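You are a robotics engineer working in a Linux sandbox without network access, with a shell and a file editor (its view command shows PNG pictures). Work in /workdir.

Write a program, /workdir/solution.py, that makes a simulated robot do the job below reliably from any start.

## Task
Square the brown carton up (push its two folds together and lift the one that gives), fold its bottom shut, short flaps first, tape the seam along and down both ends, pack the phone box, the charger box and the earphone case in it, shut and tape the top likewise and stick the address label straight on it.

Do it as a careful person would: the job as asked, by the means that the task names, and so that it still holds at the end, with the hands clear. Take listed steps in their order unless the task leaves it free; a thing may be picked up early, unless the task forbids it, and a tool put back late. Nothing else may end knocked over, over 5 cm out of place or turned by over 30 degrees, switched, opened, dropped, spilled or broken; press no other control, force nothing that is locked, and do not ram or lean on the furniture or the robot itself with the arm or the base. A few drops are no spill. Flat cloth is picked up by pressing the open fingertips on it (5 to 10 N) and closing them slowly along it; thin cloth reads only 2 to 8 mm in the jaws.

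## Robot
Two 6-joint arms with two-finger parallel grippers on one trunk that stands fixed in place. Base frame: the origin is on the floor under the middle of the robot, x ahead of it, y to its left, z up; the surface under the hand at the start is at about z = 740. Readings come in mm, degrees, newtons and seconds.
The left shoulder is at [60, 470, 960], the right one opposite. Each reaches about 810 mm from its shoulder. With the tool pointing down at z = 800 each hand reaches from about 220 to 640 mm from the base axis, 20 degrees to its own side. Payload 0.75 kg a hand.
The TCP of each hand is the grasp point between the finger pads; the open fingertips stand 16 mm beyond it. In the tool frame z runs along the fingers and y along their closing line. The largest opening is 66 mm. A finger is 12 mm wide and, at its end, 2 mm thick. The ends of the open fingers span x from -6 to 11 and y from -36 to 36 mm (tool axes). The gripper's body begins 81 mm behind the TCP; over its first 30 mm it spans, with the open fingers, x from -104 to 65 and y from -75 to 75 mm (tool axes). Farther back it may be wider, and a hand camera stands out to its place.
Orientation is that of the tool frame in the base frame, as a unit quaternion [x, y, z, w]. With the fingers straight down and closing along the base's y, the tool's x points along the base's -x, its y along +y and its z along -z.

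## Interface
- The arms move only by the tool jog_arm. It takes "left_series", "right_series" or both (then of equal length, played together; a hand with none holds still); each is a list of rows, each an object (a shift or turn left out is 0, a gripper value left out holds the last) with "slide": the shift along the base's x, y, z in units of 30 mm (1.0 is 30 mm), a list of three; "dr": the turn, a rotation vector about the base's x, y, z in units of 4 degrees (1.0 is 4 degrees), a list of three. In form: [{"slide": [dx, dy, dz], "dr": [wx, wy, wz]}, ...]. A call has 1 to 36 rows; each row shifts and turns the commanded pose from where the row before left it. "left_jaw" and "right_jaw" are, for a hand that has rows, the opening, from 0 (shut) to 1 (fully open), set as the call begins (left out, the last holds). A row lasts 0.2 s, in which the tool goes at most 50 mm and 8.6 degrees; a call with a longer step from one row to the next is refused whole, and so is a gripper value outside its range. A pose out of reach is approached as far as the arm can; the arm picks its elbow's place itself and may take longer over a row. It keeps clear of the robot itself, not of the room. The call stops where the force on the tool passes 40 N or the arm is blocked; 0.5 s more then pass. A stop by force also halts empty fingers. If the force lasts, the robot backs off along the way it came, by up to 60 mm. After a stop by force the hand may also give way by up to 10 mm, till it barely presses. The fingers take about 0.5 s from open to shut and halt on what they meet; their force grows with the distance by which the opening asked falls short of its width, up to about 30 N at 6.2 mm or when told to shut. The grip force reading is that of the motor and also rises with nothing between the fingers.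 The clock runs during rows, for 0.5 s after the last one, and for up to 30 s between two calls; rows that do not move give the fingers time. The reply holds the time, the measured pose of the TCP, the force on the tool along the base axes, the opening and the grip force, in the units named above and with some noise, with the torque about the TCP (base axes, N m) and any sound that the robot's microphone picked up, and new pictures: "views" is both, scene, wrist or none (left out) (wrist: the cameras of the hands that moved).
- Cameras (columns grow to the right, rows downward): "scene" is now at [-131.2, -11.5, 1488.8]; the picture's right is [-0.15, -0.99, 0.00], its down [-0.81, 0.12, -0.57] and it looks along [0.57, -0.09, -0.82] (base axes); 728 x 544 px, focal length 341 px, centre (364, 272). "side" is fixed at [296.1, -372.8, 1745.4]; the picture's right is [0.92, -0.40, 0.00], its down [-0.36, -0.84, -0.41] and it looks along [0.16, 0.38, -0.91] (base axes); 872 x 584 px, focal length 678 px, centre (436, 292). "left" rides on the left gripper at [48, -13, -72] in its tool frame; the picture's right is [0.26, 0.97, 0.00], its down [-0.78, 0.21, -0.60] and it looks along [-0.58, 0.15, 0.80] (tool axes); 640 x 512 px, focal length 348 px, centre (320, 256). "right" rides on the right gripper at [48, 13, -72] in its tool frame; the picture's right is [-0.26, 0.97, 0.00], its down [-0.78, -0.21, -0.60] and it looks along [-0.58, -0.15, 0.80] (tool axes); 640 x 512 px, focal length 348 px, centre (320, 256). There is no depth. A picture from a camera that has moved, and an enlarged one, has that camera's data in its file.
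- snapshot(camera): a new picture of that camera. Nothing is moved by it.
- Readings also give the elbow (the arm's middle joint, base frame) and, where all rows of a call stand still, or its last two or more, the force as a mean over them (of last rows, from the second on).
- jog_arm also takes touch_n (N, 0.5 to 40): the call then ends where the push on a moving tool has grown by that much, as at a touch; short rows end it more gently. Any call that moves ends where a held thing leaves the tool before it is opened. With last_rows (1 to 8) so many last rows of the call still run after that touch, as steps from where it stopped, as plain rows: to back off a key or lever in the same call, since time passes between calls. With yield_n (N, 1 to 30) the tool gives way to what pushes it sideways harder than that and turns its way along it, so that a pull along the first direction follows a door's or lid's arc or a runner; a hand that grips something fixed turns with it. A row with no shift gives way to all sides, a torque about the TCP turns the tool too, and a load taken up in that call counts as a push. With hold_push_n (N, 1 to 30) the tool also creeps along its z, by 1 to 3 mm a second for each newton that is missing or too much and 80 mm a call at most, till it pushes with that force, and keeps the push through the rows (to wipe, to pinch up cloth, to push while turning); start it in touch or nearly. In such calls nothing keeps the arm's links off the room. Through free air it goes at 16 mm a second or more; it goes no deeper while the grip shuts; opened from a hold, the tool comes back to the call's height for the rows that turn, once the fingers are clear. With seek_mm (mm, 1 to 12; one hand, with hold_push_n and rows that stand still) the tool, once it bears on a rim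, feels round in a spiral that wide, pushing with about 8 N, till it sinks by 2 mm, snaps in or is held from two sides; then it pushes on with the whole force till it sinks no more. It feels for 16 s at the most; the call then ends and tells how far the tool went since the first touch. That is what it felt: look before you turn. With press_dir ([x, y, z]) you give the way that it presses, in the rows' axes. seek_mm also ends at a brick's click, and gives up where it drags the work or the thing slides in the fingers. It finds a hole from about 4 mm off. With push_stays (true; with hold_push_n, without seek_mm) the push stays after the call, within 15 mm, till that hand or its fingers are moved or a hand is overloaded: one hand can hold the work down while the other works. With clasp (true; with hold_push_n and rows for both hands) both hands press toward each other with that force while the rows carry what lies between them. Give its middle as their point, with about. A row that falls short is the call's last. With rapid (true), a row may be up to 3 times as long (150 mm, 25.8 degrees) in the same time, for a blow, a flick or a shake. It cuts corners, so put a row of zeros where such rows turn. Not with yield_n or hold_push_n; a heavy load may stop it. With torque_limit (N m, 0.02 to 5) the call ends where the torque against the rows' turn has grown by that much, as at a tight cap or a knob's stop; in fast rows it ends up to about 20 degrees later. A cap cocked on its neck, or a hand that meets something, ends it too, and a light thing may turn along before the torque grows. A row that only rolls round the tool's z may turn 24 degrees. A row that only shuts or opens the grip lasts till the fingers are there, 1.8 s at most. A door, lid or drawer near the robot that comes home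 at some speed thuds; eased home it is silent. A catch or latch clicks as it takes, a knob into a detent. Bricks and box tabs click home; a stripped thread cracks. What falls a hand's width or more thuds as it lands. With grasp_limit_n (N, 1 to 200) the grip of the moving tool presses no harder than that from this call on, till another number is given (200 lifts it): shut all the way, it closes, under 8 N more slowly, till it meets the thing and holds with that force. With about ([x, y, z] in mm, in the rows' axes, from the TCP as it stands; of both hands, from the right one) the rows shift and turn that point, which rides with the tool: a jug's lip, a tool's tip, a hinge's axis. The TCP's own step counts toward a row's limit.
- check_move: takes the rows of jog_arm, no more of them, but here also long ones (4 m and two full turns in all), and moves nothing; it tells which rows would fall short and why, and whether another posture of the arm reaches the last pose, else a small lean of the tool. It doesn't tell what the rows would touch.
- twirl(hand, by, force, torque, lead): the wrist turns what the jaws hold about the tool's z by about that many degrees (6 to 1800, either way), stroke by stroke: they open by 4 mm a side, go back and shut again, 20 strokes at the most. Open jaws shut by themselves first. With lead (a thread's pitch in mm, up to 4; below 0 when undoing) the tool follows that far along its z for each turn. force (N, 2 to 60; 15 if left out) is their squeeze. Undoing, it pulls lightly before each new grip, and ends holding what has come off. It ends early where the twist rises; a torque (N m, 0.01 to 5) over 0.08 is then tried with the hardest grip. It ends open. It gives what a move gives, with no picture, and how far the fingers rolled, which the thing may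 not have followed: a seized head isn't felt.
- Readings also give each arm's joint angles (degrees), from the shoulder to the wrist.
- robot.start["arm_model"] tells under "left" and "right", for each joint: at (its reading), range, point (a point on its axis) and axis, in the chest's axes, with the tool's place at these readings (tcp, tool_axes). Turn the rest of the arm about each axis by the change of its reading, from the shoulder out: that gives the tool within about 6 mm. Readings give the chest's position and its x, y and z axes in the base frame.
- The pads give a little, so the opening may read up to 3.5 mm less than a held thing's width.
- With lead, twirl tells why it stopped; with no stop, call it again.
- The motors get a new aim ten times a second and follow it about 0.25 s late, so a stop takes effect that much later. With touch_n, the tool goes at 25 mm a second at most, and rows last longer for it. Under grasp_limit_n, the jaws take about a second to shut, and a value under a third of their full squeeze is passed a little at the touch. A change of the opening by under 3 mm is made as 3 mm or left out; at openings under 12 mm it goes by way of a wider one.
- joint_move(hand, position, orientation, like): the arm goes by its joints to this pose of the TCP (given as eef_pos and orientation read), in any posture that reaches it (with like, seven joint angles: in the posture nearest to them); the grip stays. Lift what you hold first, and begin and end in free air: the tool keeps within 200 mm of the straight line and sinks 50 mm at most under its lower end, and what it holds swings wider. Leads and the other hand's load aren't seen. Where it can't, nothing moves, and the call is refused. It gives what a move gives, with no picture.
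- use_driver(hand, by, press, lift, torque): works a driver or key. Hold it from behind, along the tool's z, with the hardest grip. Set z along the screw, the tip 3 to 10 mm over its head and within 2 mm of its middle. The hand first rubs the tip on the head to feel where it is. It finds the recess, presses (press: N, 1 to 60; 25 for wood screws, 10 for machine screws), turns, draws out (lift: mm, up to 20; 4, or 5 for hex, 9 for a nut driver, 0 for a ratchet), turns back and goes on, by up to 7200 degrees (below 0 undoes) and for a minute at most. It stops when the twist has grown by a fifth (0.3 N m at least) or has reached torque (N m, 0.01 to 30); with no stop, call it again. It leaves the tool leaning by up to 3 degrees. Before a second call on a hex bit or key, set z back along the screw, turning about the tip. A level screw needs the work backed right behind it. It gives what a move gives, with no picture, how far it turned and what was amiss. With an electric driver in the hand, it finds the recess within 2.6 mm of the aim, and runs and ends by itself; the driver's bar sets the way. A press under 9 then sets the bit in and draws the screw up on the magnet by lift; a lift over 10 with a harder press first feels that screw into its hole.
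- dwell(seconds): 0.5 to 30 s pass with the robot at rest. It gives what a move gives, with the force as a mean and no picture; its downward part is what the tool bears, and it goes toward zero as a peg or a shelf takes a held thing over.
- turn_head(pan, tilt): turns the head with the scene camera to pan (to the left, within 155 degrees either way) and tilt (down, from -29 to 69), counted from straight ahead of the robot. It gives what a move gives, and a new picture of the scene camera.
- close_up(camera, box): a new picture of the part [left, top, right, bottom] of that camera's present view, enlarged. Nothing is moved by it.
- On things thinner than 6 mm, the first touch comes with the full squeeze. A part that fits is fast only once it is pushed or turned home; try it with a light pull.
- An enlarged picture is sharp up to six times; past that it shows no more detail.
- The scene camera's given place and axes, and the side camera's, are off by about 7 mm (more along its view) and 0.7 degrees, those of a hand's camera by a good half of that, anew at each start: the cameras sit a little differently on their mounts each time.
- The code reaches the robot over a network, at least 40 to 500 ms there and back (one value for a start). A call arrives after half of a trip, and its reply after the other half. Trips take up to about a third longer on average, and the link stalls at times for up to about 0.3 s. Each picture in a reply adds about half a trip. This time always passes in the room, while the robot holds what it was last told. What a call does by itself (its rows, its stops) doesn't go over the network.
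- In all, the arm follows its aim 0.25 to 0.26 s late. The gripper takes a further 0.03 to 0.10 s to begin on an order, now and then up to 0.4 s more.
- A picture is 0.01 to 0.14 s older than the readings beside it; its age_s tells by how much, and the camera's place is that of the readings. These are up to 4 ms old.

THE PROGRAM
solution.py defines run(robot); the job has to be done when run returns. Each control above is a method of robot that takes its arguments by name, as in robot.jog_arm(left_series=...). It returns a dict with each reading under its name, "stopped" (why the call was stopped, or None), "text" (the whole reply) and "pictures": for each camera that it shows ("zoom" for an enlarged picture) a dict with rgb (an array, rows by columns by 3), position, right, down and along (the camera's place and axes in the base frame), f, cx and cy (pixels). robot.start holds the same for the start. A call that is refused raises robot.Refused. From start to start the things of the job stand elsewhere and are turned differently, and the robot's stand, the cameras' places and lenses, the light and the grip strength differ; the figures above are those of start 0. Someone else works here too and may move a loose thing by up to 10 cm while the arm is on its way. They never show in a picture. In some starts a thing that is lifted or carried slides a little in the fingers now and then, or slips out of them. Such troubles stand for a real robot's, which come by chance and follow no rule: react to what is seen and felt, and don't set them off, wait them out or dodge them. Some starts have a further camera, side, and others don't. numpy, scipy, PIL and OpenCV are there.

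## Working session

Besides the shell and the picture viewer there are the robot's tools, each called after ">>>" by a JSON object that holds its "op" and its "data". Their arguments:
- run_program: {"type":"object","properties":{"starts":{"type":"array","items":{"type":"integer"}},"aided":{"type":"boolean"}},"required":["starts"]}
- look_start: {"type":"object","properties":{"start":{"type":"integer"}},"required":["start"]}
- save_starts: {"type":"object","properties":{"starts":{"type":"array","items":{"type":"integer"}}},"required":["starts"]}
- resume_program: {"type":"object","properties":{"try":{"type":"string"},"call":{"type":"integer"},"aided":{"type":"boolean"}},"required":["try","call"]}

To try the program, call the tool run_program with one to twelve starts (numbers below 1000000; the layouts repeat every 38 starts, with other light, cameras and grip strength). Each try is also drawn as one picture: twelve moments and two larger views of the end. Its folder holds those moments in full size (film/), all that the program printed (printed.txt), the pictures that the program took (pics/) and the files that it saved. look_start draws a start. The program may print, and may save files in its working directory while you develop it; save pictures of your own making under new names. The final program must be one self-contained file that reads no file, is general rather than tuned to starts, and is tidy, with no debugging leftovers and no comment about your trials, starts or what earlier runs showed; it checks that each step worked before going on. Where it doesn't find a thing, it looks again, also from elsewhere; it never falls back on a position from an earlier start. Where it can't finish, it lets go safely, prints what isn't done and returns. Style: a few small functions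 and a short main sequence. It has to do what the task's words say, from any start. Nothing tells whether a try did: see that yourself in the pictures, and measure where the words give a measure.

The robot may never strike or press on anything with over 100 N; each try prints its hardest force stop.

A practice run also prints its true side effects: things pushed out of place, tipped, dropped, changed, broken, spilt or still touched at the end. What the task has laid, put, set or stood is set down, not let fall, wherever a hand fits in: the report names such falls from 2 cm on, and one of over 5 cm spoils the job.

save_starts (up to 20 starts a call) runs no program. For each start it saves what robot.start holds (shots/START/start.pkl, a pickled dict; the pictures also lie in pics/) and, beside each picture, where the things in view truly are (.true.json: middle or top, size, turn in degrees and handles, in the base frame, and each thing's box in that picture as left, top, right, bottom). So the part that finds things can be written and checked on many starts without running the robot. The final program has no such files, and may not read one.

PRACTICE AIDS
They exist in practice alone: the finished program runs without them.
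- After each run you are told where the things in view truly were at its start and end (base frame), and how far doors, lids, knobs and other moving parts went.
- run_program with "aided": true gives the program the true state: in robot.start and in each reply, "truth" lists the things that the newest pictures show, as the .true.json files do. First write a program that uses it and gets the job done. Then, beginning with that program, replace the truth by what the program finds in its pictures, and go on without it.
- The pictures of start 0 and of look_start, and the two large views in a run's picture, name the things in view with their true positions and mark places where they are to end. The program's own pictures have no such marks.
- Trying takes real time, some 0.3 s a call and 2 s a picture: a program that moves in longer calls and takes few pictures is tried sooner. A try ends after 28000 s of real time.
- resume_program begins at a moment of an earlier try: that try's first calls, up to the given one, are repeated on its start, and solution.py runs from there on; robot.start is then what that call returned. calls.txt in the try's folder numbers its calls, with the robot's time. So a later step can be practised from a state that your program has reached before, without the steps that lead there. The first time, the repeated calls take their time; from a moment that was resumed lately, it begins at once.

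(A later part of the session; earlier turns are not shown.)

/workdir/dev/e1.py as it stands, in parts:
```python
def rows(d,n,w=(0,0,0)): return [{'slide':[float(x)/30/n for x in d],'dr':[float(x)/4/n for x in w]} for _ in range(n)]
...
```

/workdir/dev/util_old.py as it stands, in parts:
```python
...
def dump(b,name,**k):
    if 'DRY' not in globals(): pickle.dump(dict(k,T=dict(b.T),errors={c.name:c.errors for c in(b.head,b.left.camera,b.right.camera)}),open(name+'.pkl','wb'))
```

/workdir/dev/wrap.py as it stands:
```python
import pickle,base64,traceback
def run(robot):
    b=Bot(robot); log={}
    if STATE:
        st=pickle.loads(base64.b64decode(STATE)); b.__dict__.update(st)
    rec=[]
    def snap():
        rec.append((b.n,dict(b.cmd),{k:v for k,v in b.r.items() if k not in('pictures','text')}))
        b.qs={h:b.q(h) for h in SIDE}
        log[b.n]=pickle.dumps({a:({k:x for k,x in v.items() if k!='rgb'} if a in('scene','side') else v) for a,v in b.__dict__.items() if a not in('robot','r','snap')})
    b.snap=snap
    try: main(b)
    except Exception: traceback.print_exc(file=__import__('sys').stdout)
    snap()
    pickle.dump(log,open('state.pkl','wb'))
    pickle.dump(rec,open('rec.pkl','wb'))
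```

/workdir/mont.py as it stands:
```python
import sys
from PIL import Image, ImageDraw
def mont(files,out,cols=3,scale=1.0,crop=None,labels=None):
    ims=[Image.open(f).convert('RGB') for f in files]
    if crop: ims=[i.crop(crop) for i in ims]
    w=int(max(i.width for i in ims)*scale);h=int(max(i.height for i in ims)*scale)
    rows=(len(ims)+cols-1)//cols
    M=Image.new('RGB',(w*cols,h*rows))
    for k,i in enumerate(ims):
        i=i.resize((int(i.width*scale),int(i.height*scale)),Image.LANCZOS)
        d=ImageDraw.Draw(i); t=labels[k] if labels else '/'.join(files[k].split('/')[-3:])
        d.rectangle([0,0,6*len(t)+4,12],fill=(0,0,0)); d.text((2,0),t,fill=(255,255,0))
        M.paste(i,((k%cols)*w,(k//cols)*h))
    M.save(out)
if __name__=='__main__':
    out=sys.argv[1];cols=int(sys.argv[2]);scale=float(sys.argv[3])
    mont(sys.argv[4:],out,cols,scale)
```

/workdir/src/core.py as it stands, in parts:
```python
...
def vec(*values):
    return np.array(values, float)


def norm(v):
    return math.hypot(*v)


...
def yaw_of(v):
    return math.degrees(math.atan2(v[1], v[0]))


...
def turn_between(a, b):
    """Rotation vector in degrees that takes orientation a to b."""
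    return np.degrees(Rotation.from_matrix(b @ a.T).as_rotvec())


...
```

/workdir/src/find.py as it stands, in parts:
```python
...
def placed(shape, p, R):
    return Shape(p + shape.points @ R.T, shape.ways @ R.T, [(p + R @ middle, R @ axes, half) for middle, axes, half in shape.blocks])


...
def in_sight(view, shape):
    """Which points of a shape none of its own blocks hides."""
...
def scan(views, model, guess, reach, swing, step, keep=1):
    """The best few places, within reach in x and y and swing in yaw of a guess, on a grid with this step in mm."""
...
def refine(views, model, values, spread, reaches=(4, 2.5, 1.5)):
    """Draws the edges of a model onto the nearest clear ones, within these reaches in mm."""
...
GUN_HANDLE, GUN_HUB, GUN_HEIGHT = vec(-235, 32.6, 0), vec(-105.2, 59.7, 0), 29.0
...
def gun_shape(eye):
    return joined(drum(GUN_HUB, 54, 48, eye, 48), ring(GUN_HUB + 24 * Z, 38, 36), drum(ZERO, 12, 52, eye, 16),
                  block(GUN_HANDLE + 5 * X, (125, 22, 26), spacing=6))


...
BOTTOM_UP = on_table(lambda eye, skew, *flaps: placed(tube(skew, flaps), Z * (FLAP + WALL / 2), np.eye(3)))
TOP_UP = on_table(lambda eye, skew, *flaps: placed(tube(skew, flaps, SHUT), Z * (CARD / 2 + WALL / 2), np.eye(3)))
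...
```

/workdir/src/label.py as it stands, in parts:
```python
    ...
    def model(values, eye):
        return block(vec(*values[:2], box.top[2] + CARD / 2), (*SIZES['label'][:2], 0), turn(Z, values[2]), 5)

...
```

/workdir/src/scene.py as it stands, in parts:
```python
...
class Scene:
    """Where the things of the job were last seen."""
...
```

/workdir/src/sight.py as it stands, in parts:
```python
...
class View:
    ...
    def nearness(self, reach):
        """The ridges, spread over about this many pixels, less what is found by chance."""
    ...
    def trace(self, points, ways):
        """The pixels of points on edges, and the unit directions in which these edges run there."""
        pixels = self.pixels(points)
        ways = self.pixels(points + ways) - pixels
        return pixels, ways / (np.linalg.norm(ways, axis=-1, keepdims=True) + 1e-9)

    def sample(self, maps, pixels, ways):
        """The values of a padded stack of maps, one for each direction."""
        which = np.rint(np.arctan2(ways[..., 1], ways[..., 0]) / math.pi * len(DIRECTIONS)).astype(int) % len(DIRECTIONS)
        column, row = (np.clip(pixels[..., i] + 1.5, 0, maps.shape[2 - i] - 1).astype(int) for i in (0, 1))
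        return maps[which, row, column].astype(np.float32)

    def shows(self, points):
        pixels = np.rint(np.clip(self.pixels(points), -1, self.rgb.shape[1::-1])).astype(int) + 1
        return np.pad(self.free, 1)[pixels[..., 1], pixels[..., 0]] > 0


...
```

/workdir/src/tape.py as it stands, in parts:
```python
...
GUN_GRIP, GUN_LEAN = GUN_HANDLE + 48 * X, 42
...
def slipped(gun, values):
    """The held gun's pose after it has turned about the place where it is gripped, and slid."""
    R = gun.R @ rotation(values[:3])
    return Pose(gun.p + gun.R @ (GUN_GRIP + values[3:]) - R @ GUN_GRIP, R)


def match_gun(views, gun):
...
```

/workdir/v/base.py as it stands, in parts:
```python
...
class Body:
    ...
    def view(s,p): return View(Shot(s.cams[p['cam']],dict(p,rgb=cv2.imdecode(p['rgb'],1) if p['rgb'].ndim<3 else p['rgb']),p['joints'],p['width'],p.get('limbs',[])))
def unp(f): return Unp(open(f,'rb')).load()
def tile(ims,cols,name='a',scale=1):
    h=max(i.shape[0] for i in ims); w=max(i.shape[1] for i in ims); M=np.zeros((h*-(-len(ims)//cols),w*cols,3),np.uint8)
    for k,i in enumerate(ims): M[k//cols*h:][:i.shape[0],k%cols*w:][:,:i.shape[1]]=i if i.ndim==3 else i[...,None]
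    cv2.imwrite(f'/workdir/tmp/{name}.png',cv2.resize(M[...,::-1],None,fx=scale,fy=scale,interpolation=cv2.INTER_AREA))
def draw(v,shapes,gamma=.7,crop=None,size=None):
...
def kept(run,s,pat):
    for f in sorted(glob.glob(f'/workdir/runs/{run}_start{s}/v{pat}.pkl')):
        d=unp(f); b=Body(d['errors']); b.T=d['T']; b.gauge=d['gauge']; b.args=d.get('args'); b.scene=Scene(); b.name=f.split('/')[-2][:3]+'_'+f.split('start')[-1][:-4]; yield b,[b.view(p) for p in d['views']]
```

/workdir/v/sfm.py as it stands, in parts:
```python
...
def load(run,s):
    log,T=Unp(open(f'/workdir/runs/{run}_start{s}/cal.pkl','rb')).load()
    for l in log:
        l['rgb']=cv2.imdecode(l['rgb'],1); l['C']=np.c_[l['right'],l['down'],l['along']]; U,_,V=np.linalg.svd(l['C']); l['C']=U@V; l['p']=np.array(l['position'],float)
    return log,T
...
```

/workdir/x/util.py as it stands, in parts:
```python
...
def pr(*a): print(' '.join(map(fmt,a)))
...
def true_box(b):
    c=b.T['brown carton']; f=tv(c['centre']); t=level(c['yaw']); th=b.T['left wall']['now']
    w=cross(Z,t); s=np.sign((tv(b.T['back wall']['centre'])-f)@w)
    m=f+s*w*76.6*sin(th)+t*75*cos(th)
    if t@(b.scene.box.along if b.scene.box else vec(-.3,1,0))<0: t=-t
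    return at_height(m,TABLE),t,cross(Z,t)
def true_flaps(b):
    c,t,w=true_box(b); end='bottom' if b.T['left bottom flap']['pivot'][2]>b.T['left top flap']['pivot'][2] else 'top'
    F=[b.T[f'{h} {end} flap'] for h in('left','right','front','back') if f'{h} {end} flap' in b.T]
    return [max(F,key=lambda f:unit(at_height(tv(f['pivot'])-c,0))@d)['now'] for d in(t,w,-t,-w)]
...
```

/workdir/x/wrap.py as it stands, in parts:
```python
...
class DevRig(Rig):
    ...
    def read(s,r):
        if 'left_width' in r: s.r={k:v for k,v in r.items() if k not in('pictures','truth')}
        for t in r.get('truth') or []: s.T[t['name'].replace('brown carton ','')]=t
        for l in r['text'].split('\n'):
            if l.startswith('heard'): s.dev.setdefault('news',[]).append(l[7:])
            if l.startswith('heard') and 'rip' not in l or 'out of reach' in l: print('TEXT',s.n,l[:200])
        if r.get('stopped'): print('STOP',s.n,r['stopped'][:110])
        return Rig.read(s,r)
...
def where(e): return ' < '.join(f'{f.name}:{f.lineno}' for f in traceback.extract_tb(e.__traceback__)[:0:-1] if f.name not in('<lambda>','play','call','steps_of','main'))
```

```bash
cd /workdir && cat x/load.py x/fake.py; cat > v/bx2.py <<'E'
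exec(open('/workdir/v/base.py').read())
ims=[]
for a in sys.argv[1:]:
    s,c=a.split(':')
    for b,vs in kept('121',s,c+'_box'):
        box=b.args[0]; b.scene.box=box; c,tt,w=true_box(b)
        v=vs[0]; ims.append(draw(v,[],crop=(box.top-20*Z,200),size=500))
        print(a,box,true_flaps(b),v.rgb.shape)
tile(ims,3)
E
python3 v/bx2.py 4:123 4:135 4:147 4:189 28:238 35:161
```

```text
import sys,pickle,io,glob,types,numpy as np
G={'__name__':'sol','DRY':1}
exec(''.join(open(f'/workdir/src/{n}.py').read()+'\n' for n in open('/workdir/src/ORDER').read().split())+open('/workdir/x/util.py').read()+'STATE=""\n'+open('/workdir/x/wrap.py').read(),G)
globals().update({k:v for k,v in G.items() if k!='__name__'})
def rec(run,s="*"): return Unp(open(glob.glob(f"/workdir/runs/{run:03d}_start{s}")[0]+"/rec.pkl","rb")).load()
sys.modules['<run_path>']=types.ModuleType('<run_path>')
def states(run,s="*"):
    log=pickle.load(open(glob.glob(f"/workdir/runs/{run:03d}_start{s}")[0]+"/state.pkl","rb"))
    return {n:Unp(io.BytesIO(v)).load() for n,v in log.items()}
def jac(a,q):
    t0=a.tcp(q); J=[]
    for i in range(6):
        t=a.tcp(q+0.01*np.eye(6)[i]); J.append(np.r_[(t.p-t0.p)/1000,np.radians(turn_between(t0.R,t.R))]/np.radians(0.01))
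    return np.array(J)
W={}
def stub(f): G[f.__name__[1:]]=f
@stub
def _calibrate(b): pass
@stub
def _survey(b): b.retire(); b.scene=W['scene']
@stub
def _find(b,k,near=None):
    if k in W: b.scene.note(k,(*W[k].centre[:2],yaw_of(W[k].along)+90*(W[k].size[0]<W[k].size[1])))
@stub
def _confirm(*a): return True
@hook
def _put_down(old,b,k,grip): W[k]=grip.good; old(b,k,grip)
@hook
def _drag_paths(old,arm,stops): W['flat']=stops[-1]; return old(arm,stops)
@stub
def _find_flat(b):
    if 'flat' in W: b.scene.carton=Thing(*W['flat'],(370,248,12))
    return b.scene.carton
@stub
def _find_tube(b,flat): return flat.centre+flat.along*75,flat.along,92
@stub
def _find_box(b,box,*a,**k): b.scene.note_box(box); return box
@stub
def _sight_gun(b):
    if W.get('work') is not b.right.work: b.right.hold(slipped(b.right.pose,vec(0,float(os.environ.get('DROOP',0)),0,0,0,0)),5,GUN_BALLS); W['work']=b.right.work
@hook
def _Stroke(old,*a):
    s=old(*a); go=s.go
    s.place=lambda: (lambda p:p+X*20*(-2<p[2]<10 and p[0]<0)-Z*10*(p[0]>118))((s.rig.right.pose.p-s.origin)@s.axes)
    s.go=lambda *st:(go(*st),['rip'])[1]
    return s
@stub
def _shows_tape(*a): return True
@stub
def _label_on(b,box): return True
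4:123 Box(top=array([ 372., -106.,  912.]), along=array([-0.73,  0.68,  0.  ]), skew=0.0, flaps=(0, 0, 0, 0)) [0.0, -4.2, 0.4, 0.0] (544, 728, 3)
4:135 Box(top=array([ 372., -106.,  912.]), along=array([-0.73,  0.68,  0.  ]), skew=np.float64(-1.664018298424176), flaps=(29.0, np.float64(69.33407011843398), np.float64(5.093157782752379), np.float64(87.00863838948358))) [26.5, -4.2, 0.4, 0.0] (544, 728, 3)
4:147 Box(top=array([ 372., -106.,  912.]), along=array([-0.73,  0.68,  0.  ]), skew=np.float64(-5.446213939767634), flaps=(np.float64(26.640787180632483), np.float64(83.79074816361839), 29.0, np.float64(90.16654351213205))) [26.5, -4.2, 25.9, -1.5] (544, 728, 3)
4:189 Box(top=array([ 368.87, -108.24,  912.  ]), along=array([-0.74,  0.68,  0.  ]), skew=np.float64(-2.0472423964428033), flaps=(90, 90, 90, 90)) [95.1, 90.4, 91.2, 90.4] (544, 728, 3)
28:238 Box(top=array([ 376.67, -103.57,  912.  ]), along=array([-0.71,  0.7 ,  0.  ]), skew=np.float64(-2.700659121443105), flaps=(90, 90, 90, 90)) [95.0, 90.4, 91.8, 90.4] (544, 728, 3)
35:161 Box(top=array([ 372., -106.,  912.]), along=array([-0.73,  0.68,  0.  ]), skew=0.0, flaps=(0, 0, 0, 0)) [-0.0, -6.0, 0.4, 0.3] (544, 728, 3)
```

View /workdir/tmp/a.png

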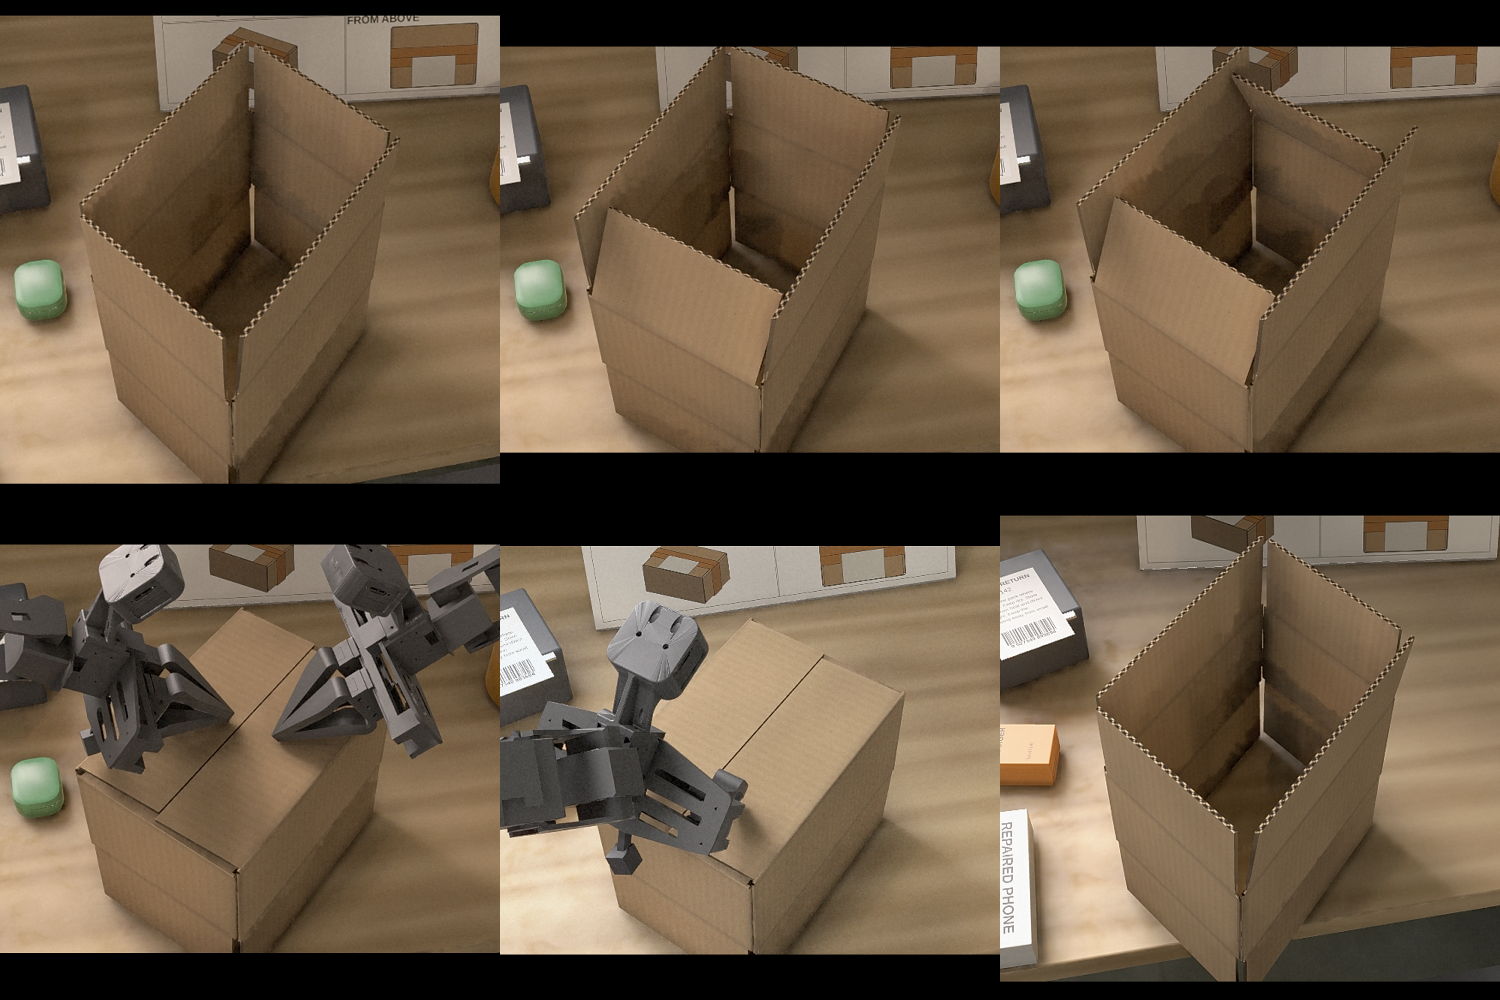

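```bash
cd /workdir && ls runs/*/v*_box.pkl | wc -l; ls runs/*/v*_box.pkl | cut -d/ -f2 | uniq -c; cat > v/fl.py <<'E'
exec(open('/workdir/v/base.py').read())
def cases(pat='*'):
    for f in sorted(glob.glob(f'/workdir/runs/{pat}/v*_box.pkl')):
        d=unp(f); b=Body(d['errors']); b.T=d['T']; b.gauge=d['gauge']; b.args=d.get('args'); b.scene=Scene(); b.name=f.split('/')[-2][:3]+'_'+f.split('start')[-1][:-8]
        if not b.T: continue
        box=b.scene.box=b.args[0]; c,t,w=true_box(b); th=b.T['left wall']['now']; up=box.top[2]>880
        b.true=vec(*(c+b.gauge)[:2],yaw_of(t),(th-90)*(1 if up else -1),*true_flaps(b)); b.model=BOTTOM_UP if up else TOP_UP
        yield b,[b.view(p) for p in d['views']]
def parts(views,model,values,tol):
    v=views[0]; shape=model(values,v.p); ch=in_sight(v,shape)
    near=v.nearness(tol*v.f/100/math.ceil(norm(shape.points.mean(0)-v.p)/100))
    s=v.sample(near,*v.trace(shape.points[ch],shape.ways[ch])); sh=v.shows(shape.points[ch])
    return s.sum(),len(ch),sh.sum()
if __name__=='__main__':
    out=[]
    for b,vs in cases():
        if len(vs)>1: continue
        m=refine(vs,b.model,b.true,vec(10,10,5,3,2,2,2,2)); rows={}
        for i in (4,5,6,7):
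            if i in(4,6) and min(b.true[5],b.true[7])>60: continue
            opts=np.arange(-42,91,2) if i%2 else np.arange(-10,103,2)
            rows[i]=(opts,np.array([[parts(vs,b.model,np.where(np.arange(8)==i,o,m.values),tol) for o in opts] for tol in(2,4)]))
        out.append((b.name,b.true,m,rows)); pr(b.name,b.true,m.values-b.true,m.score*100)
    pickle.dump([(n,t,tuple(m),r) for n,t,m,r in out],open('/workdir/tmp/fl.pkl','wb'))
E
time python3 v/fl.py > tmp/fl.txt; awk '{print $1,$NF}' tmp/fl.txt | tr '\n' ';'
```

```text
79
      1 107_start0
      6 108_start0
      6 109_start0
      4 110_start0
      1 115_start0
      5 116_start0
      4 117_start0
      5 118_start0
      2 120_start0
     10 121_start12
     12 121_start19
      9 121_start28
      6 121_start35
      8 121_start4
107_0/v128 38;108_0/v140 37;108_0/v150 34;108_0/v165 28;108_0/v177 21;108_0/v187 25;108_0/v196 24;109_0/v165 29;109_0/v176 39;109_0/v187 38;109_0/v203 20;109_0/v204 19;110_0/v166 36;110_0/v178 39;110_0/v188 39;110_0/v210 36;115_0/v279 24;116_0/v292 26;116_0/v315 39;116_0/v341 36;116_0/v364 35;116_0/v390 33;117_0/v402 41;117_0/v412 39;117_0/v428 37;117_0/v472 40;118_0/v445 27;118_0/v458 40;118_0/v468 37;118_0/v479 35;118_0/v598 15;120_0/v538 28;120_0/v604 26;121_12/v145 41;121_12/v156 36;121_12/v166 38;121_12/v178 38;121_12/v188 41;121_12/v200 44;121_12/v209 45;121_12/v217 41;121_12/v283 39;121_12/v356 38;121_19/v129 34;121_19/v139 31;121_19/v148 36;121_19/v164 33;121_19/v179 30;121_19/v189 35;121_19/v201 37;121_19/v210 45;121_19/v221 42;121_19/v284 39;121_19/v359 39;121_19/v440 41;121_28/v145 39;121_28/v157 36;121_28/v167 38;121_28/v182 36;121_28/v193 35;121_28/v205 39;121_28/v217 39;121_28/v227 43;121_28/v238 42;121_35/v161 47;121_35/v162 41;121_35/v173 35;121_35/v174 34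;121_4/v123 34;121_4/v135 34;121_4/v147 36;121_4/v161 36;121_4/v170 36;121_4/v179 36;121_4/v189 50;121_4/v200 46;
real	2m33.886s
user	2m31.607s
sys	0m2.355s
```

```bash
cd /workdir && cat > tmp/fl2.py <<'E'
import pickle,numpy as np
D=pickle.load(open('/workdir/tmp/fl.pkl','rb'))
def ev(name,f):
    bad=[];n=0;marg=[]
    for nm,t,m,rows in D:
        if m[1]<.29: continue
        for i,(o,P) in rows.items():
            s=f(P); n+=1; ok=abs(o-t[i])<7
            if not ok.any(): continue
            mg=s[ok].max()-s[abs(o-t[i])>10].max(); marg.append(mg)
            if mg<0: bad.append(f'{nm}:{i} {t[i]:.0f}->{o[s.argmax()]} {mg:.1f}')
    print(name,len(bad),'/',n,np.percentile(marg,[5,10,25,50]).round(1)); print('   ',bad[:14])
ev('mean4',lambda P:500*P[1,:,0]/(.3*P[1,:,1]+.7*P[1,:,2]))
ev('mean2',lambda P:500*P[0,:,0]/(.3*P[0,:,1]+.7*P[0,:,2]))
for th in(0,.1,.2):
    ev(f'sum4 {th}',lambda P:P[1,:,0]-th*P[1,:,2]); ev(f'sum2 {th}',lambda P:P[0,:,0]-th*P[0,:,2]);ev(f'sum24 {th}',lambda P:(P[:,:,0]-th*P[:,:,2]).mean(0))
E
python3 tmp/fl2.py
```

```text
mean4 21 / 224 [-3.3  0.4  6.4 12.8]
    ['110_0/v210:5 90->38 -11.6', '116_0/v364:5 -30->80 -7.6', '116_0/v390:5 -30->90 -8.3', '117_0/v412:5 -30->80 -1.7', '118_0/v468:5 90->56 -8.7', '118_0/v479:5 90->58 -2.9', '121_12/v209:5 90->36 -3.3', '121_12/v217:5 90->36 -3.3', '121_12/v283:7 90->66 -5.5', '121_12/v356:7 90->66 -7.3', '121_19/v210:5 90->30 -7.7', '121_19/v221:5 90->30 -4.5', '121_19/v359:5 90->32 -3.2', '121_28/v238:5 90->36 -0.6']
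mean2 33 / 224 [-15.  -3.   4.   9.]
    ['109_0/v165:4 89->26 -1.0', '110_0/v210:5 90->40 -16.9', '116_0/v315:5 -30->74 -10.5', '116_0/v341:5 -30->74 -14.9', '116_0/v364:5 -30->74 -20.3', '116_0/v390:5 -30->74 -17.3', '117_0/v402:5 -30->80 -0.7', '117_0/v412:5 -30->86 -2.9', '117_0/v428:5 -30->74 -1.6', '118_0/v468:5 90->56 -15.5', '118_0/v479:5 90->58 -24.1', '121_12/v209:5 90->38 -12.3', '121_12/v217:5 90->38 -19.7', '121_12/v283:5 90->16 -15.1']
sum4 0 23 / 224 [-14.8  -0.4   8.3  17.9]
    ['110_0/v210:5 90->38 -20.7', '117_0/v472:6 89->38 -3.4', '118_0/v468:5 90->56 -14.4', '118_0/v479:5 90->58 -8.9', '121_12/v209:5 90->36 -11.0', '121_12/v217:5 90->36 -9.1', '121_12/v283:5 90->14 -14.8', '121_12/v283:7 90->32 -26.3', '121_12/v356:5 90->-20 -25.1', '121_12/v356:7 90->32 -25.5', '121_19/v210:5 90->28 -18.0', '121_19/v221:5 90->30 -13.7', '121_19/v284:5 90->10 -23.1', '121_19/v284:7 90->36 -7.1']
sum2 0 25 / 224 [-16.3  -3.2   5.7  12.1]
    ['109_0/v165:4 89->26 -3.6', '110_0/v210:5 90->38 -17.0', '116_0/v315:5 -30->-16 -4.9', '116_0/v341:5 -30->-16 -4.2', '116_0/v364:5 -30->-14 -5.4', '116_0/v390:5 -30->-14 -5.8', '117_0/v472:4 95->56 -2.2', '118_0/v468:5 90->56 -17.1', '118_0/v479:5 90->58 -19.3', '121_12/v209:5 90->38 -13.4', '121_12/v217:5 90->38 -16.5', '121_12/v283:5 90->16 -25.3', '121_12/v283:7 90->64 -10.0', '121_12/v356:5 90->16 -23.0']
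sum24 0 27 / 224 [-15.4  -1.3   7.6  15.3]
    ['109_0/v165:4 89->26 -1.5', '110_0/v210:5 90->38 -18.9', '116_0/v315:5 -30->-16 -2.3', '116_0/v341:5 -30->-16 -2.5', '117_0/v472:4 95->56 -0.4', '117_0/v472:6 89->38 -0.1', '118_0/v468:5 90->56 -15.7', '118_0/v479:5 90->58 -14.1', '121_12/v209:5 90->36 -10.8', '121_12/v217:5 90->38 -11.1', '121_12/v283:5 90->16 -19.9', '121_12/v283:7 90->32 -14.5', '121_12/v356:5 90->14 -18.8', '121_12/v356:7 90->64 -15.8']
sum4 0.1 20 / 224 [-11.6   1.7   9.6  18. ]
    ['110_0/v210:5 90->38 -17.8', '118_0/v468:5 90->56 -12.4', '118_0/v479:5 90->58 -7.1', '121_12/v209:5 90->36 -9.3', '121_12/v217:5 90->36 -7.7', '121_12/v283:5 90->14 -11.1', '121_12/v283:7 90->32 -18.1', '121_12/v356:5 90->-20 -12.9', '121_12/v356:7 90->32 -17.2', '121_19/v210:5 90->28 -15.4', '121_19/v221:5 90->30 -11.6', '121_19/v284:5 90->10 -18.2', '121_19/v284:7 90->68 -3.6', '121_19/v359:5 90->10 -16.3']
sum2 0.1 25 / 224 [-14.3  -1.6   6.7  11.6]
    ['109_0/v165:4 89->26 -2.4', '110_0/v210:5 90->38 -14.1', '116_0/v315:5 -30->-16 -3.2', '116_0/v341:5 -30->-16 -2.4', '116_0/v364:5 -30->70 -8.4', '116_0/v390:5 -30->74 -6.1', '117_0/v472:4 95->64 -0.2', '118_0/v468:5 90->56 -15.1', '118_0/v479:5 90->58 -17.5', '121_12/v209:5 90->38 -12.3', '121_12/v217:5 90->38 -15.8', '121_12/v283:5 90->16 -21.8', '121_12/v283:7 90->64 -6.7', '121_12/v356:5 90->16 -19.5']
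sum24 0.1 21 / 224 [-12.3   1.1   8.8  15.7]
    ['109_0/v165:4 89->26 -0.3', '110_0/v210:5 90->38 -16.0', '116_0/v315:5 -30->-16 -0.6', '116_0/v341:5 -30->-16 -0.7', '118_0/v468:5 90->56 -13.7', '118_0/v479:5 90->58 -12.3', '121_12/v209:5 90->38 -9.1', '121_12/v217:5 90->38 -10.4', '121_12/v283:5 90->16 -16.4', '121_12/v283:7 90->64 -10.3', '121_12/v356:5 90->14 -15.1', '121_12/v356:7 90->64 -12.5', '121_19/v210:5 90->28 -11.9', '121_19/v221:5 90->30 -13.5']
sum4 0.2 18 / 224 [-7.5  2.7 10.3 17.8]
    ['110_0/v210:5 90->38 -14.9', '118_0/v468:5 90->56 -10.4', '118_0/v479:5 90->58 -5.3', '121_12/v209:5 90->36 -7.6', '121_12/v217:5 90->36 -6.3', '121_12/v283:5 90->14 -7.4', '121_12/v283:7 90->64 -10.7', '121_12/v356:5 90->14 -6.5', '121_12/v356:7 90->64 -11.9', '121_19/v210:5 90->28 -12.8', '121_19/v221:5 90->30 -9.5', '121_19/v284:5 90->10 -13.3', '121_19/v284:7 90->68 -0.6', '121_19/v359:5 90->10 -11.9']
sum2 0.2 24 / 224 [-13.2  -0.7   6.1  11.7]
    ['109_0/v165:4 89->26 -1.2', '110_0/v210:5 90->40 -12.7', '116_0/v315:5 -30->74 -1.6', '116_0/v341:5 -30->74 -8.6', '116_0/v364:5 -30->74 -14.4', '116_0/v390:5 -30->74 -12.7', '118_0/v468:5 90->56 -13.1', '118_0/v479:5 90->58 -15.7', '121_12/v209:5 90->38 -11.2', '121_12/v217:5 90->38 -15.1', '121_12/v283:5 90->16 -18.3', '121_12/v283:7 90->64 -3.4', '121_12/v356:5 90->16 -16.0', '121_12/v356:7 90->64 -6.6']
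sum24 0.2 19 / 224 [-9.6  1.2  8.9 15.2]
    ['110_0/v210:5 90->38 -13.1', '116_0/v364:5 -30->74 -2.0', '116_0/v390:5 -30->74 -2.6', '118_0/v468:5 90->56 -11.7', '118_0/v479:5 90->58 -10.5', '121_12/v209:5 90->38 -8.0', '121_12/v217:5 90->38 -9.7', '121_12/v283:5 90->16 -12.9', '121_12/v283:7 90->64 -7.0', '121_12/v356:5 90->14 -11.4', '121_12/v356:7 90->64 -9.2', '121_19/v210:5 90->30 -10.2', '121_19/v221:5 90->30 -11.4', '121_19/v284:5 90->10 -15.2']
```

```bash
cd /workdir && cat > v/fl3.py <<'E'
__name__='x'
exec(open('/workdir/v/fl.py').read())
def parts(views,model,values):
    v=views[0]; shape=model(values,v.p); ch=in_sight(v,shape); ch=ch[v.shows(shape.points[ch])]
    scale=v.f/norm(shape.points.mean(0)-v.p); px,ways=v.trace(shape.points[ch],shape.ways[ch])
    d=np.float32((px[:,None]-px)/scale); w=np.float32(ways)
    al=np.einsum('ijk,ik->ij',d,w); ac=np.einsum('ijk,ik->ij',d,w[:,::-1]*np.float32((1,-1)))
    K=np.exp(-(al/8)**2-(ac/4)**2)*(w@w.T)**8; wt=1/K.sum(1)
    return [(v.sample(v.nearness(t*scale),px,ways)*wt).sum() for t in(2,4)]+[wt.sum()]
out=[]
for b,vs in cases():
    if len(vs)>1: continue
    g=scan(vs,b.model,b.true,(9,9),2,3)[0]
    m=refine(vs,b.model,g,vec(10,10,5,3,2,2,2,2)); rows={}
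    for i in (4,5,6,7):
        if i in(4,6) and min(b.true[5],b.true[7])>60: continue
        opts=np.arange(-42,91,3) if i%2 else np.arange(-10,103,3)
        rows[i]=(opts,np.array([parts(vs,b.model,np.where(np.arange(8)==i,o,m.values)) for o in opts]))
    out.append((b.name,b.true,m,rows)); pr(b.name,b.true,m.values-b.true,m.score*100)
pickle.dump([(n,t,tuple(m),r) for n,t,m,r in out],open('/workdir/tmp/fl3.pkl','wb'))
E
time python3 v/fl3.py > tmp/fl.txt; awk '$NF<30' tmp/fl.txt
cat > tmp/fl2.py <<'E'
import pickle,numpy as np
D=pickle.load(open('/workdir/tmp/fl3.pkl','rb'))
def ev(name,f):
    bad=[];n=0;marg=[]
    for nm,t,m,rows in D:
        if m[1]<.26: continue
        for i,(o,P) in rows.items():
            s=f(P); n+=1; ok=abs(o-t[i])<7
            if not ok.any(): continue
            mg=s[ok].max()-s[abs(o-t[i])>10].max(); marg.append(mg)
            if mg<0: bad.append(f'{nm}:{i} {t[i]:.0f}->{o[s.argmax()]} {mg:.1f}')
    print(name,len(bad),'/',n,np.percentile(marg,[0,5,10,25,50]).round(1)); print('   ',bad[:14])
for th in(.1,.2,.3):
    ev(f'sum4 {th}',lambda P:P[:,1]-th*P[:,2]);ev(f'sum24 {th}',lambda P:P[:,:2].mean(1)-th*P[:,2])
E
python3 tmp/fl2.py
```

```text
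sum4 0.1 14 / 264 [-6.5 -0.3  2.1  4.4  6.4]
    ['115_0/v279:5 90->18 -4.0', '115_0/v279:7 90->63 -4.0', '118_0/v598:7 90->57 -0.3', '120_0/v538:7 90->60 -0.3', '121_12/v283:5 90->15 -4.6', '121_12/v283:7 90->66 -6.5', '121_12/v356:5 90->15 -4.7', '121_12/v356:7 90->66 -6.0', '121_19/v284:5 90->9 -2.2', '121_19/v284:7 90->66 -0.7', '121_19/v359:5 90->9 -3.1', '121_19/v359:7 90->69 -1.3', '121_19/v440:5 90->9 -0.8', '121_19/v440:7 90->66 -1.2']
sum24 0.1 15 / 264 [-4.1 -0.1  1.2  3.3  5.5]
    ['109_0/v203:7 20->-12 -0.4', '115_0/v279:5 90->18 -2.4', '115_0/v279:7 90->63 -2.6', '118_0/v598:5 90->30 -0.1', '121_12/v283:5 90->15 -3.7', '121_12/v283:7 90->66 -3.4', '121_12/v356:5 90->15 -3.8', '121_12/v356:7 90->66 -2.9', '121_19/v210:5 90->30 -0.4', '121_19/v284:5 90->9 -3.8', '121_19/v284:7 90->66 -0.0', '121_19/v359:5 90->9 -4.1', '121_19/v359:7 90->69 -1.1', '121_19/v440:5 90->9 -2.0']
sum4 0.2 8 / 264 [-4.1  1.5  2.3  4.1  6.3]
    ['115_0/v279:5 90->18 -1.4', '115_0/v279:7 90->66 -1.6', '121_12/v283:5 90->15 -1.9', '121_12/v283:7 90->66 -4.1', '121_12/v356:5 90->15 -2.0', '121_12/v356:7 90->66 -3.7', '121_19/v359:5 90->9 -0.3', '121_4/v147:6 26->41 -0.2']
sum24 0.2 10 / 264 [-1.3  0.7  1.9  3.5  5.3]
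    ['109_0/v203:7 20->-27 -0.3', '109_0/v204:7 20->-33 -0.1', '115_0/v279:7 90->63 -0.2', '121_12/v283:5 90->15 -1.0', '121_12/v283:7 90->66 -1.0', '121_12/v356:5 90->15 -1.0', '121_12/v356:7 90->66 -0.5', '121_19/v210:5 90->30 -0.1', '121_19/v284:5 90->9 -0.9', '121_19/v359:5 90->9 -1.3']
sum4 0.3 3 / 264 [-1.7  1.4  2.4  4.   6. ]
    ['121_12/v283:7 90->66 -1.7', '121_12/v356:7 90->66 -1.3', '121_4/v147:6 26->41 -1.2']
sum24 0.3 3 / 264 [-0.7  0.8  1.4  3.   5.1]
    ['109_0/v203:7 20->-27 -0.2', '109_0/v204:7 20->-33 -0.0', '121_4/v147:6 26->41 -0.7']
real	7m10.316s
user	12m34.324s
sys	0m2.613s
```

```bash
cd /workdir && ls runs/121_start19/pics | tail -12; ls runs/121_start12/pics | sed -n '60,80p'; python3 mont.py tmp/a.png 3 0.7 $(ls runs/121_start19/pics/*.png | tail -5) 
```

```text
442_zoom.json
442_zoom.png
444_left.json
444_left.png
491_zoom.json
491_zoom.png
492_zoom.json
492_zoom.png
494_left.json
494_left.png
498_right.json
498_right.png
064_zoom.png
065_zoom.json
065_zoom.png
066_zoom.json
066_zoom.png
068_zoom.json
068_zoom.png
069_zoom.json
069_zoom.png
070_zoom.json
070_zoom.png
074_left.json
074_left.png
078_left.json
078_left.png
098_zoom.json
098_zoom.png
101_left.json
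101_left.png
104_left.json
104_left.png
```

View /workdir/tmp/a.png

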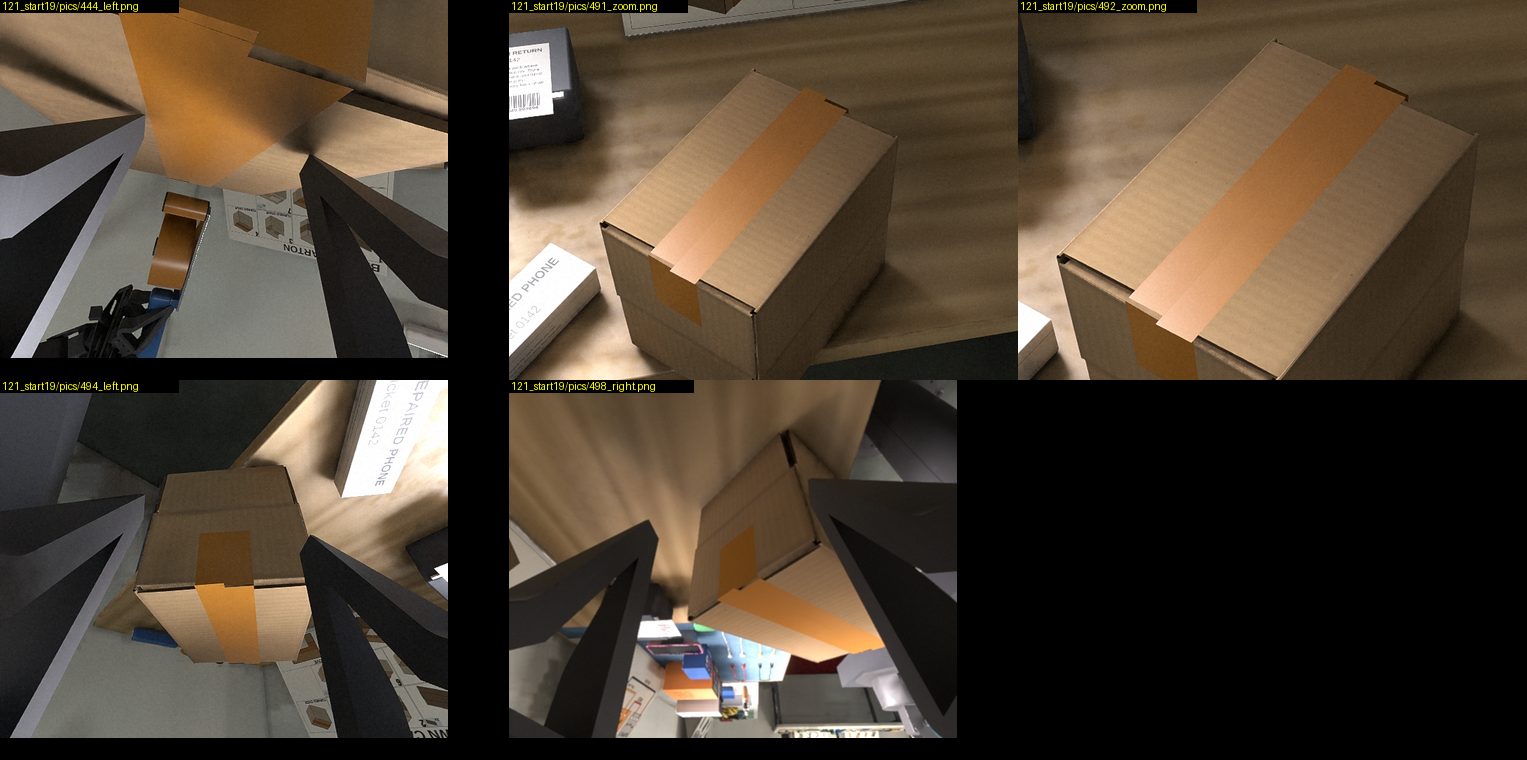

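```bash
cd /workdir && cat > v/gn2.py <<'E'
exec(open('/workdir/v/base.py').read())
ims=[]
for a in sys.argv[1:]:
  s,c=a.split(':')
  for b,vs in kept('121',s,c+'_gun'):
    gun,g,tcp=b.args
    m=match_gun(vs,gun); f=slipped(gun,m.values); pr(b.name,m.values,m.score*100,'err',g.R.T@(f.p-g.p),g.R.T@turn_between(g.R,f.R),'true',gun.R.T@turn_between(gun.R,g.R),gun.R.T@(g.p+g.R@GUN_GRIP-gun.p)-GUN_GRIP)
    ims+=[draw(v,[placed(gun_shape((v.p-h.p)@h.R),h.p,h.R) for h in(f,g)],crop=(g.p+g.R@GUN_HUB,150),size=480) for v in vs]
tile(ims,4)
E
python3 v/gn2.py 4:212 4:215 12:233 12:386
```

```text
121_4/v212_gun [-1 13 -8 3 5 0] 18 err [-11 -18 -1] [2 1 -7] true [-2 12 0] [8 1 -6]
121_4/v215_gun [1 0 0 3 3 -1] 27 err [-8 -14 1] [0 1 -7] true [1 -1 7] [6 -4 -5]
121_12/v233_gun [0 5 -1 3 1 1] 12 err [-1 -6 10] [1 -6 -1] true [-1 10 0] [3 2 8]
121_12/v386_gun [0 5 -4 0 0 2] 13 err [-6 -8 12] [-1 -6 -3] true [1 11 -1] [4 0 8]
```

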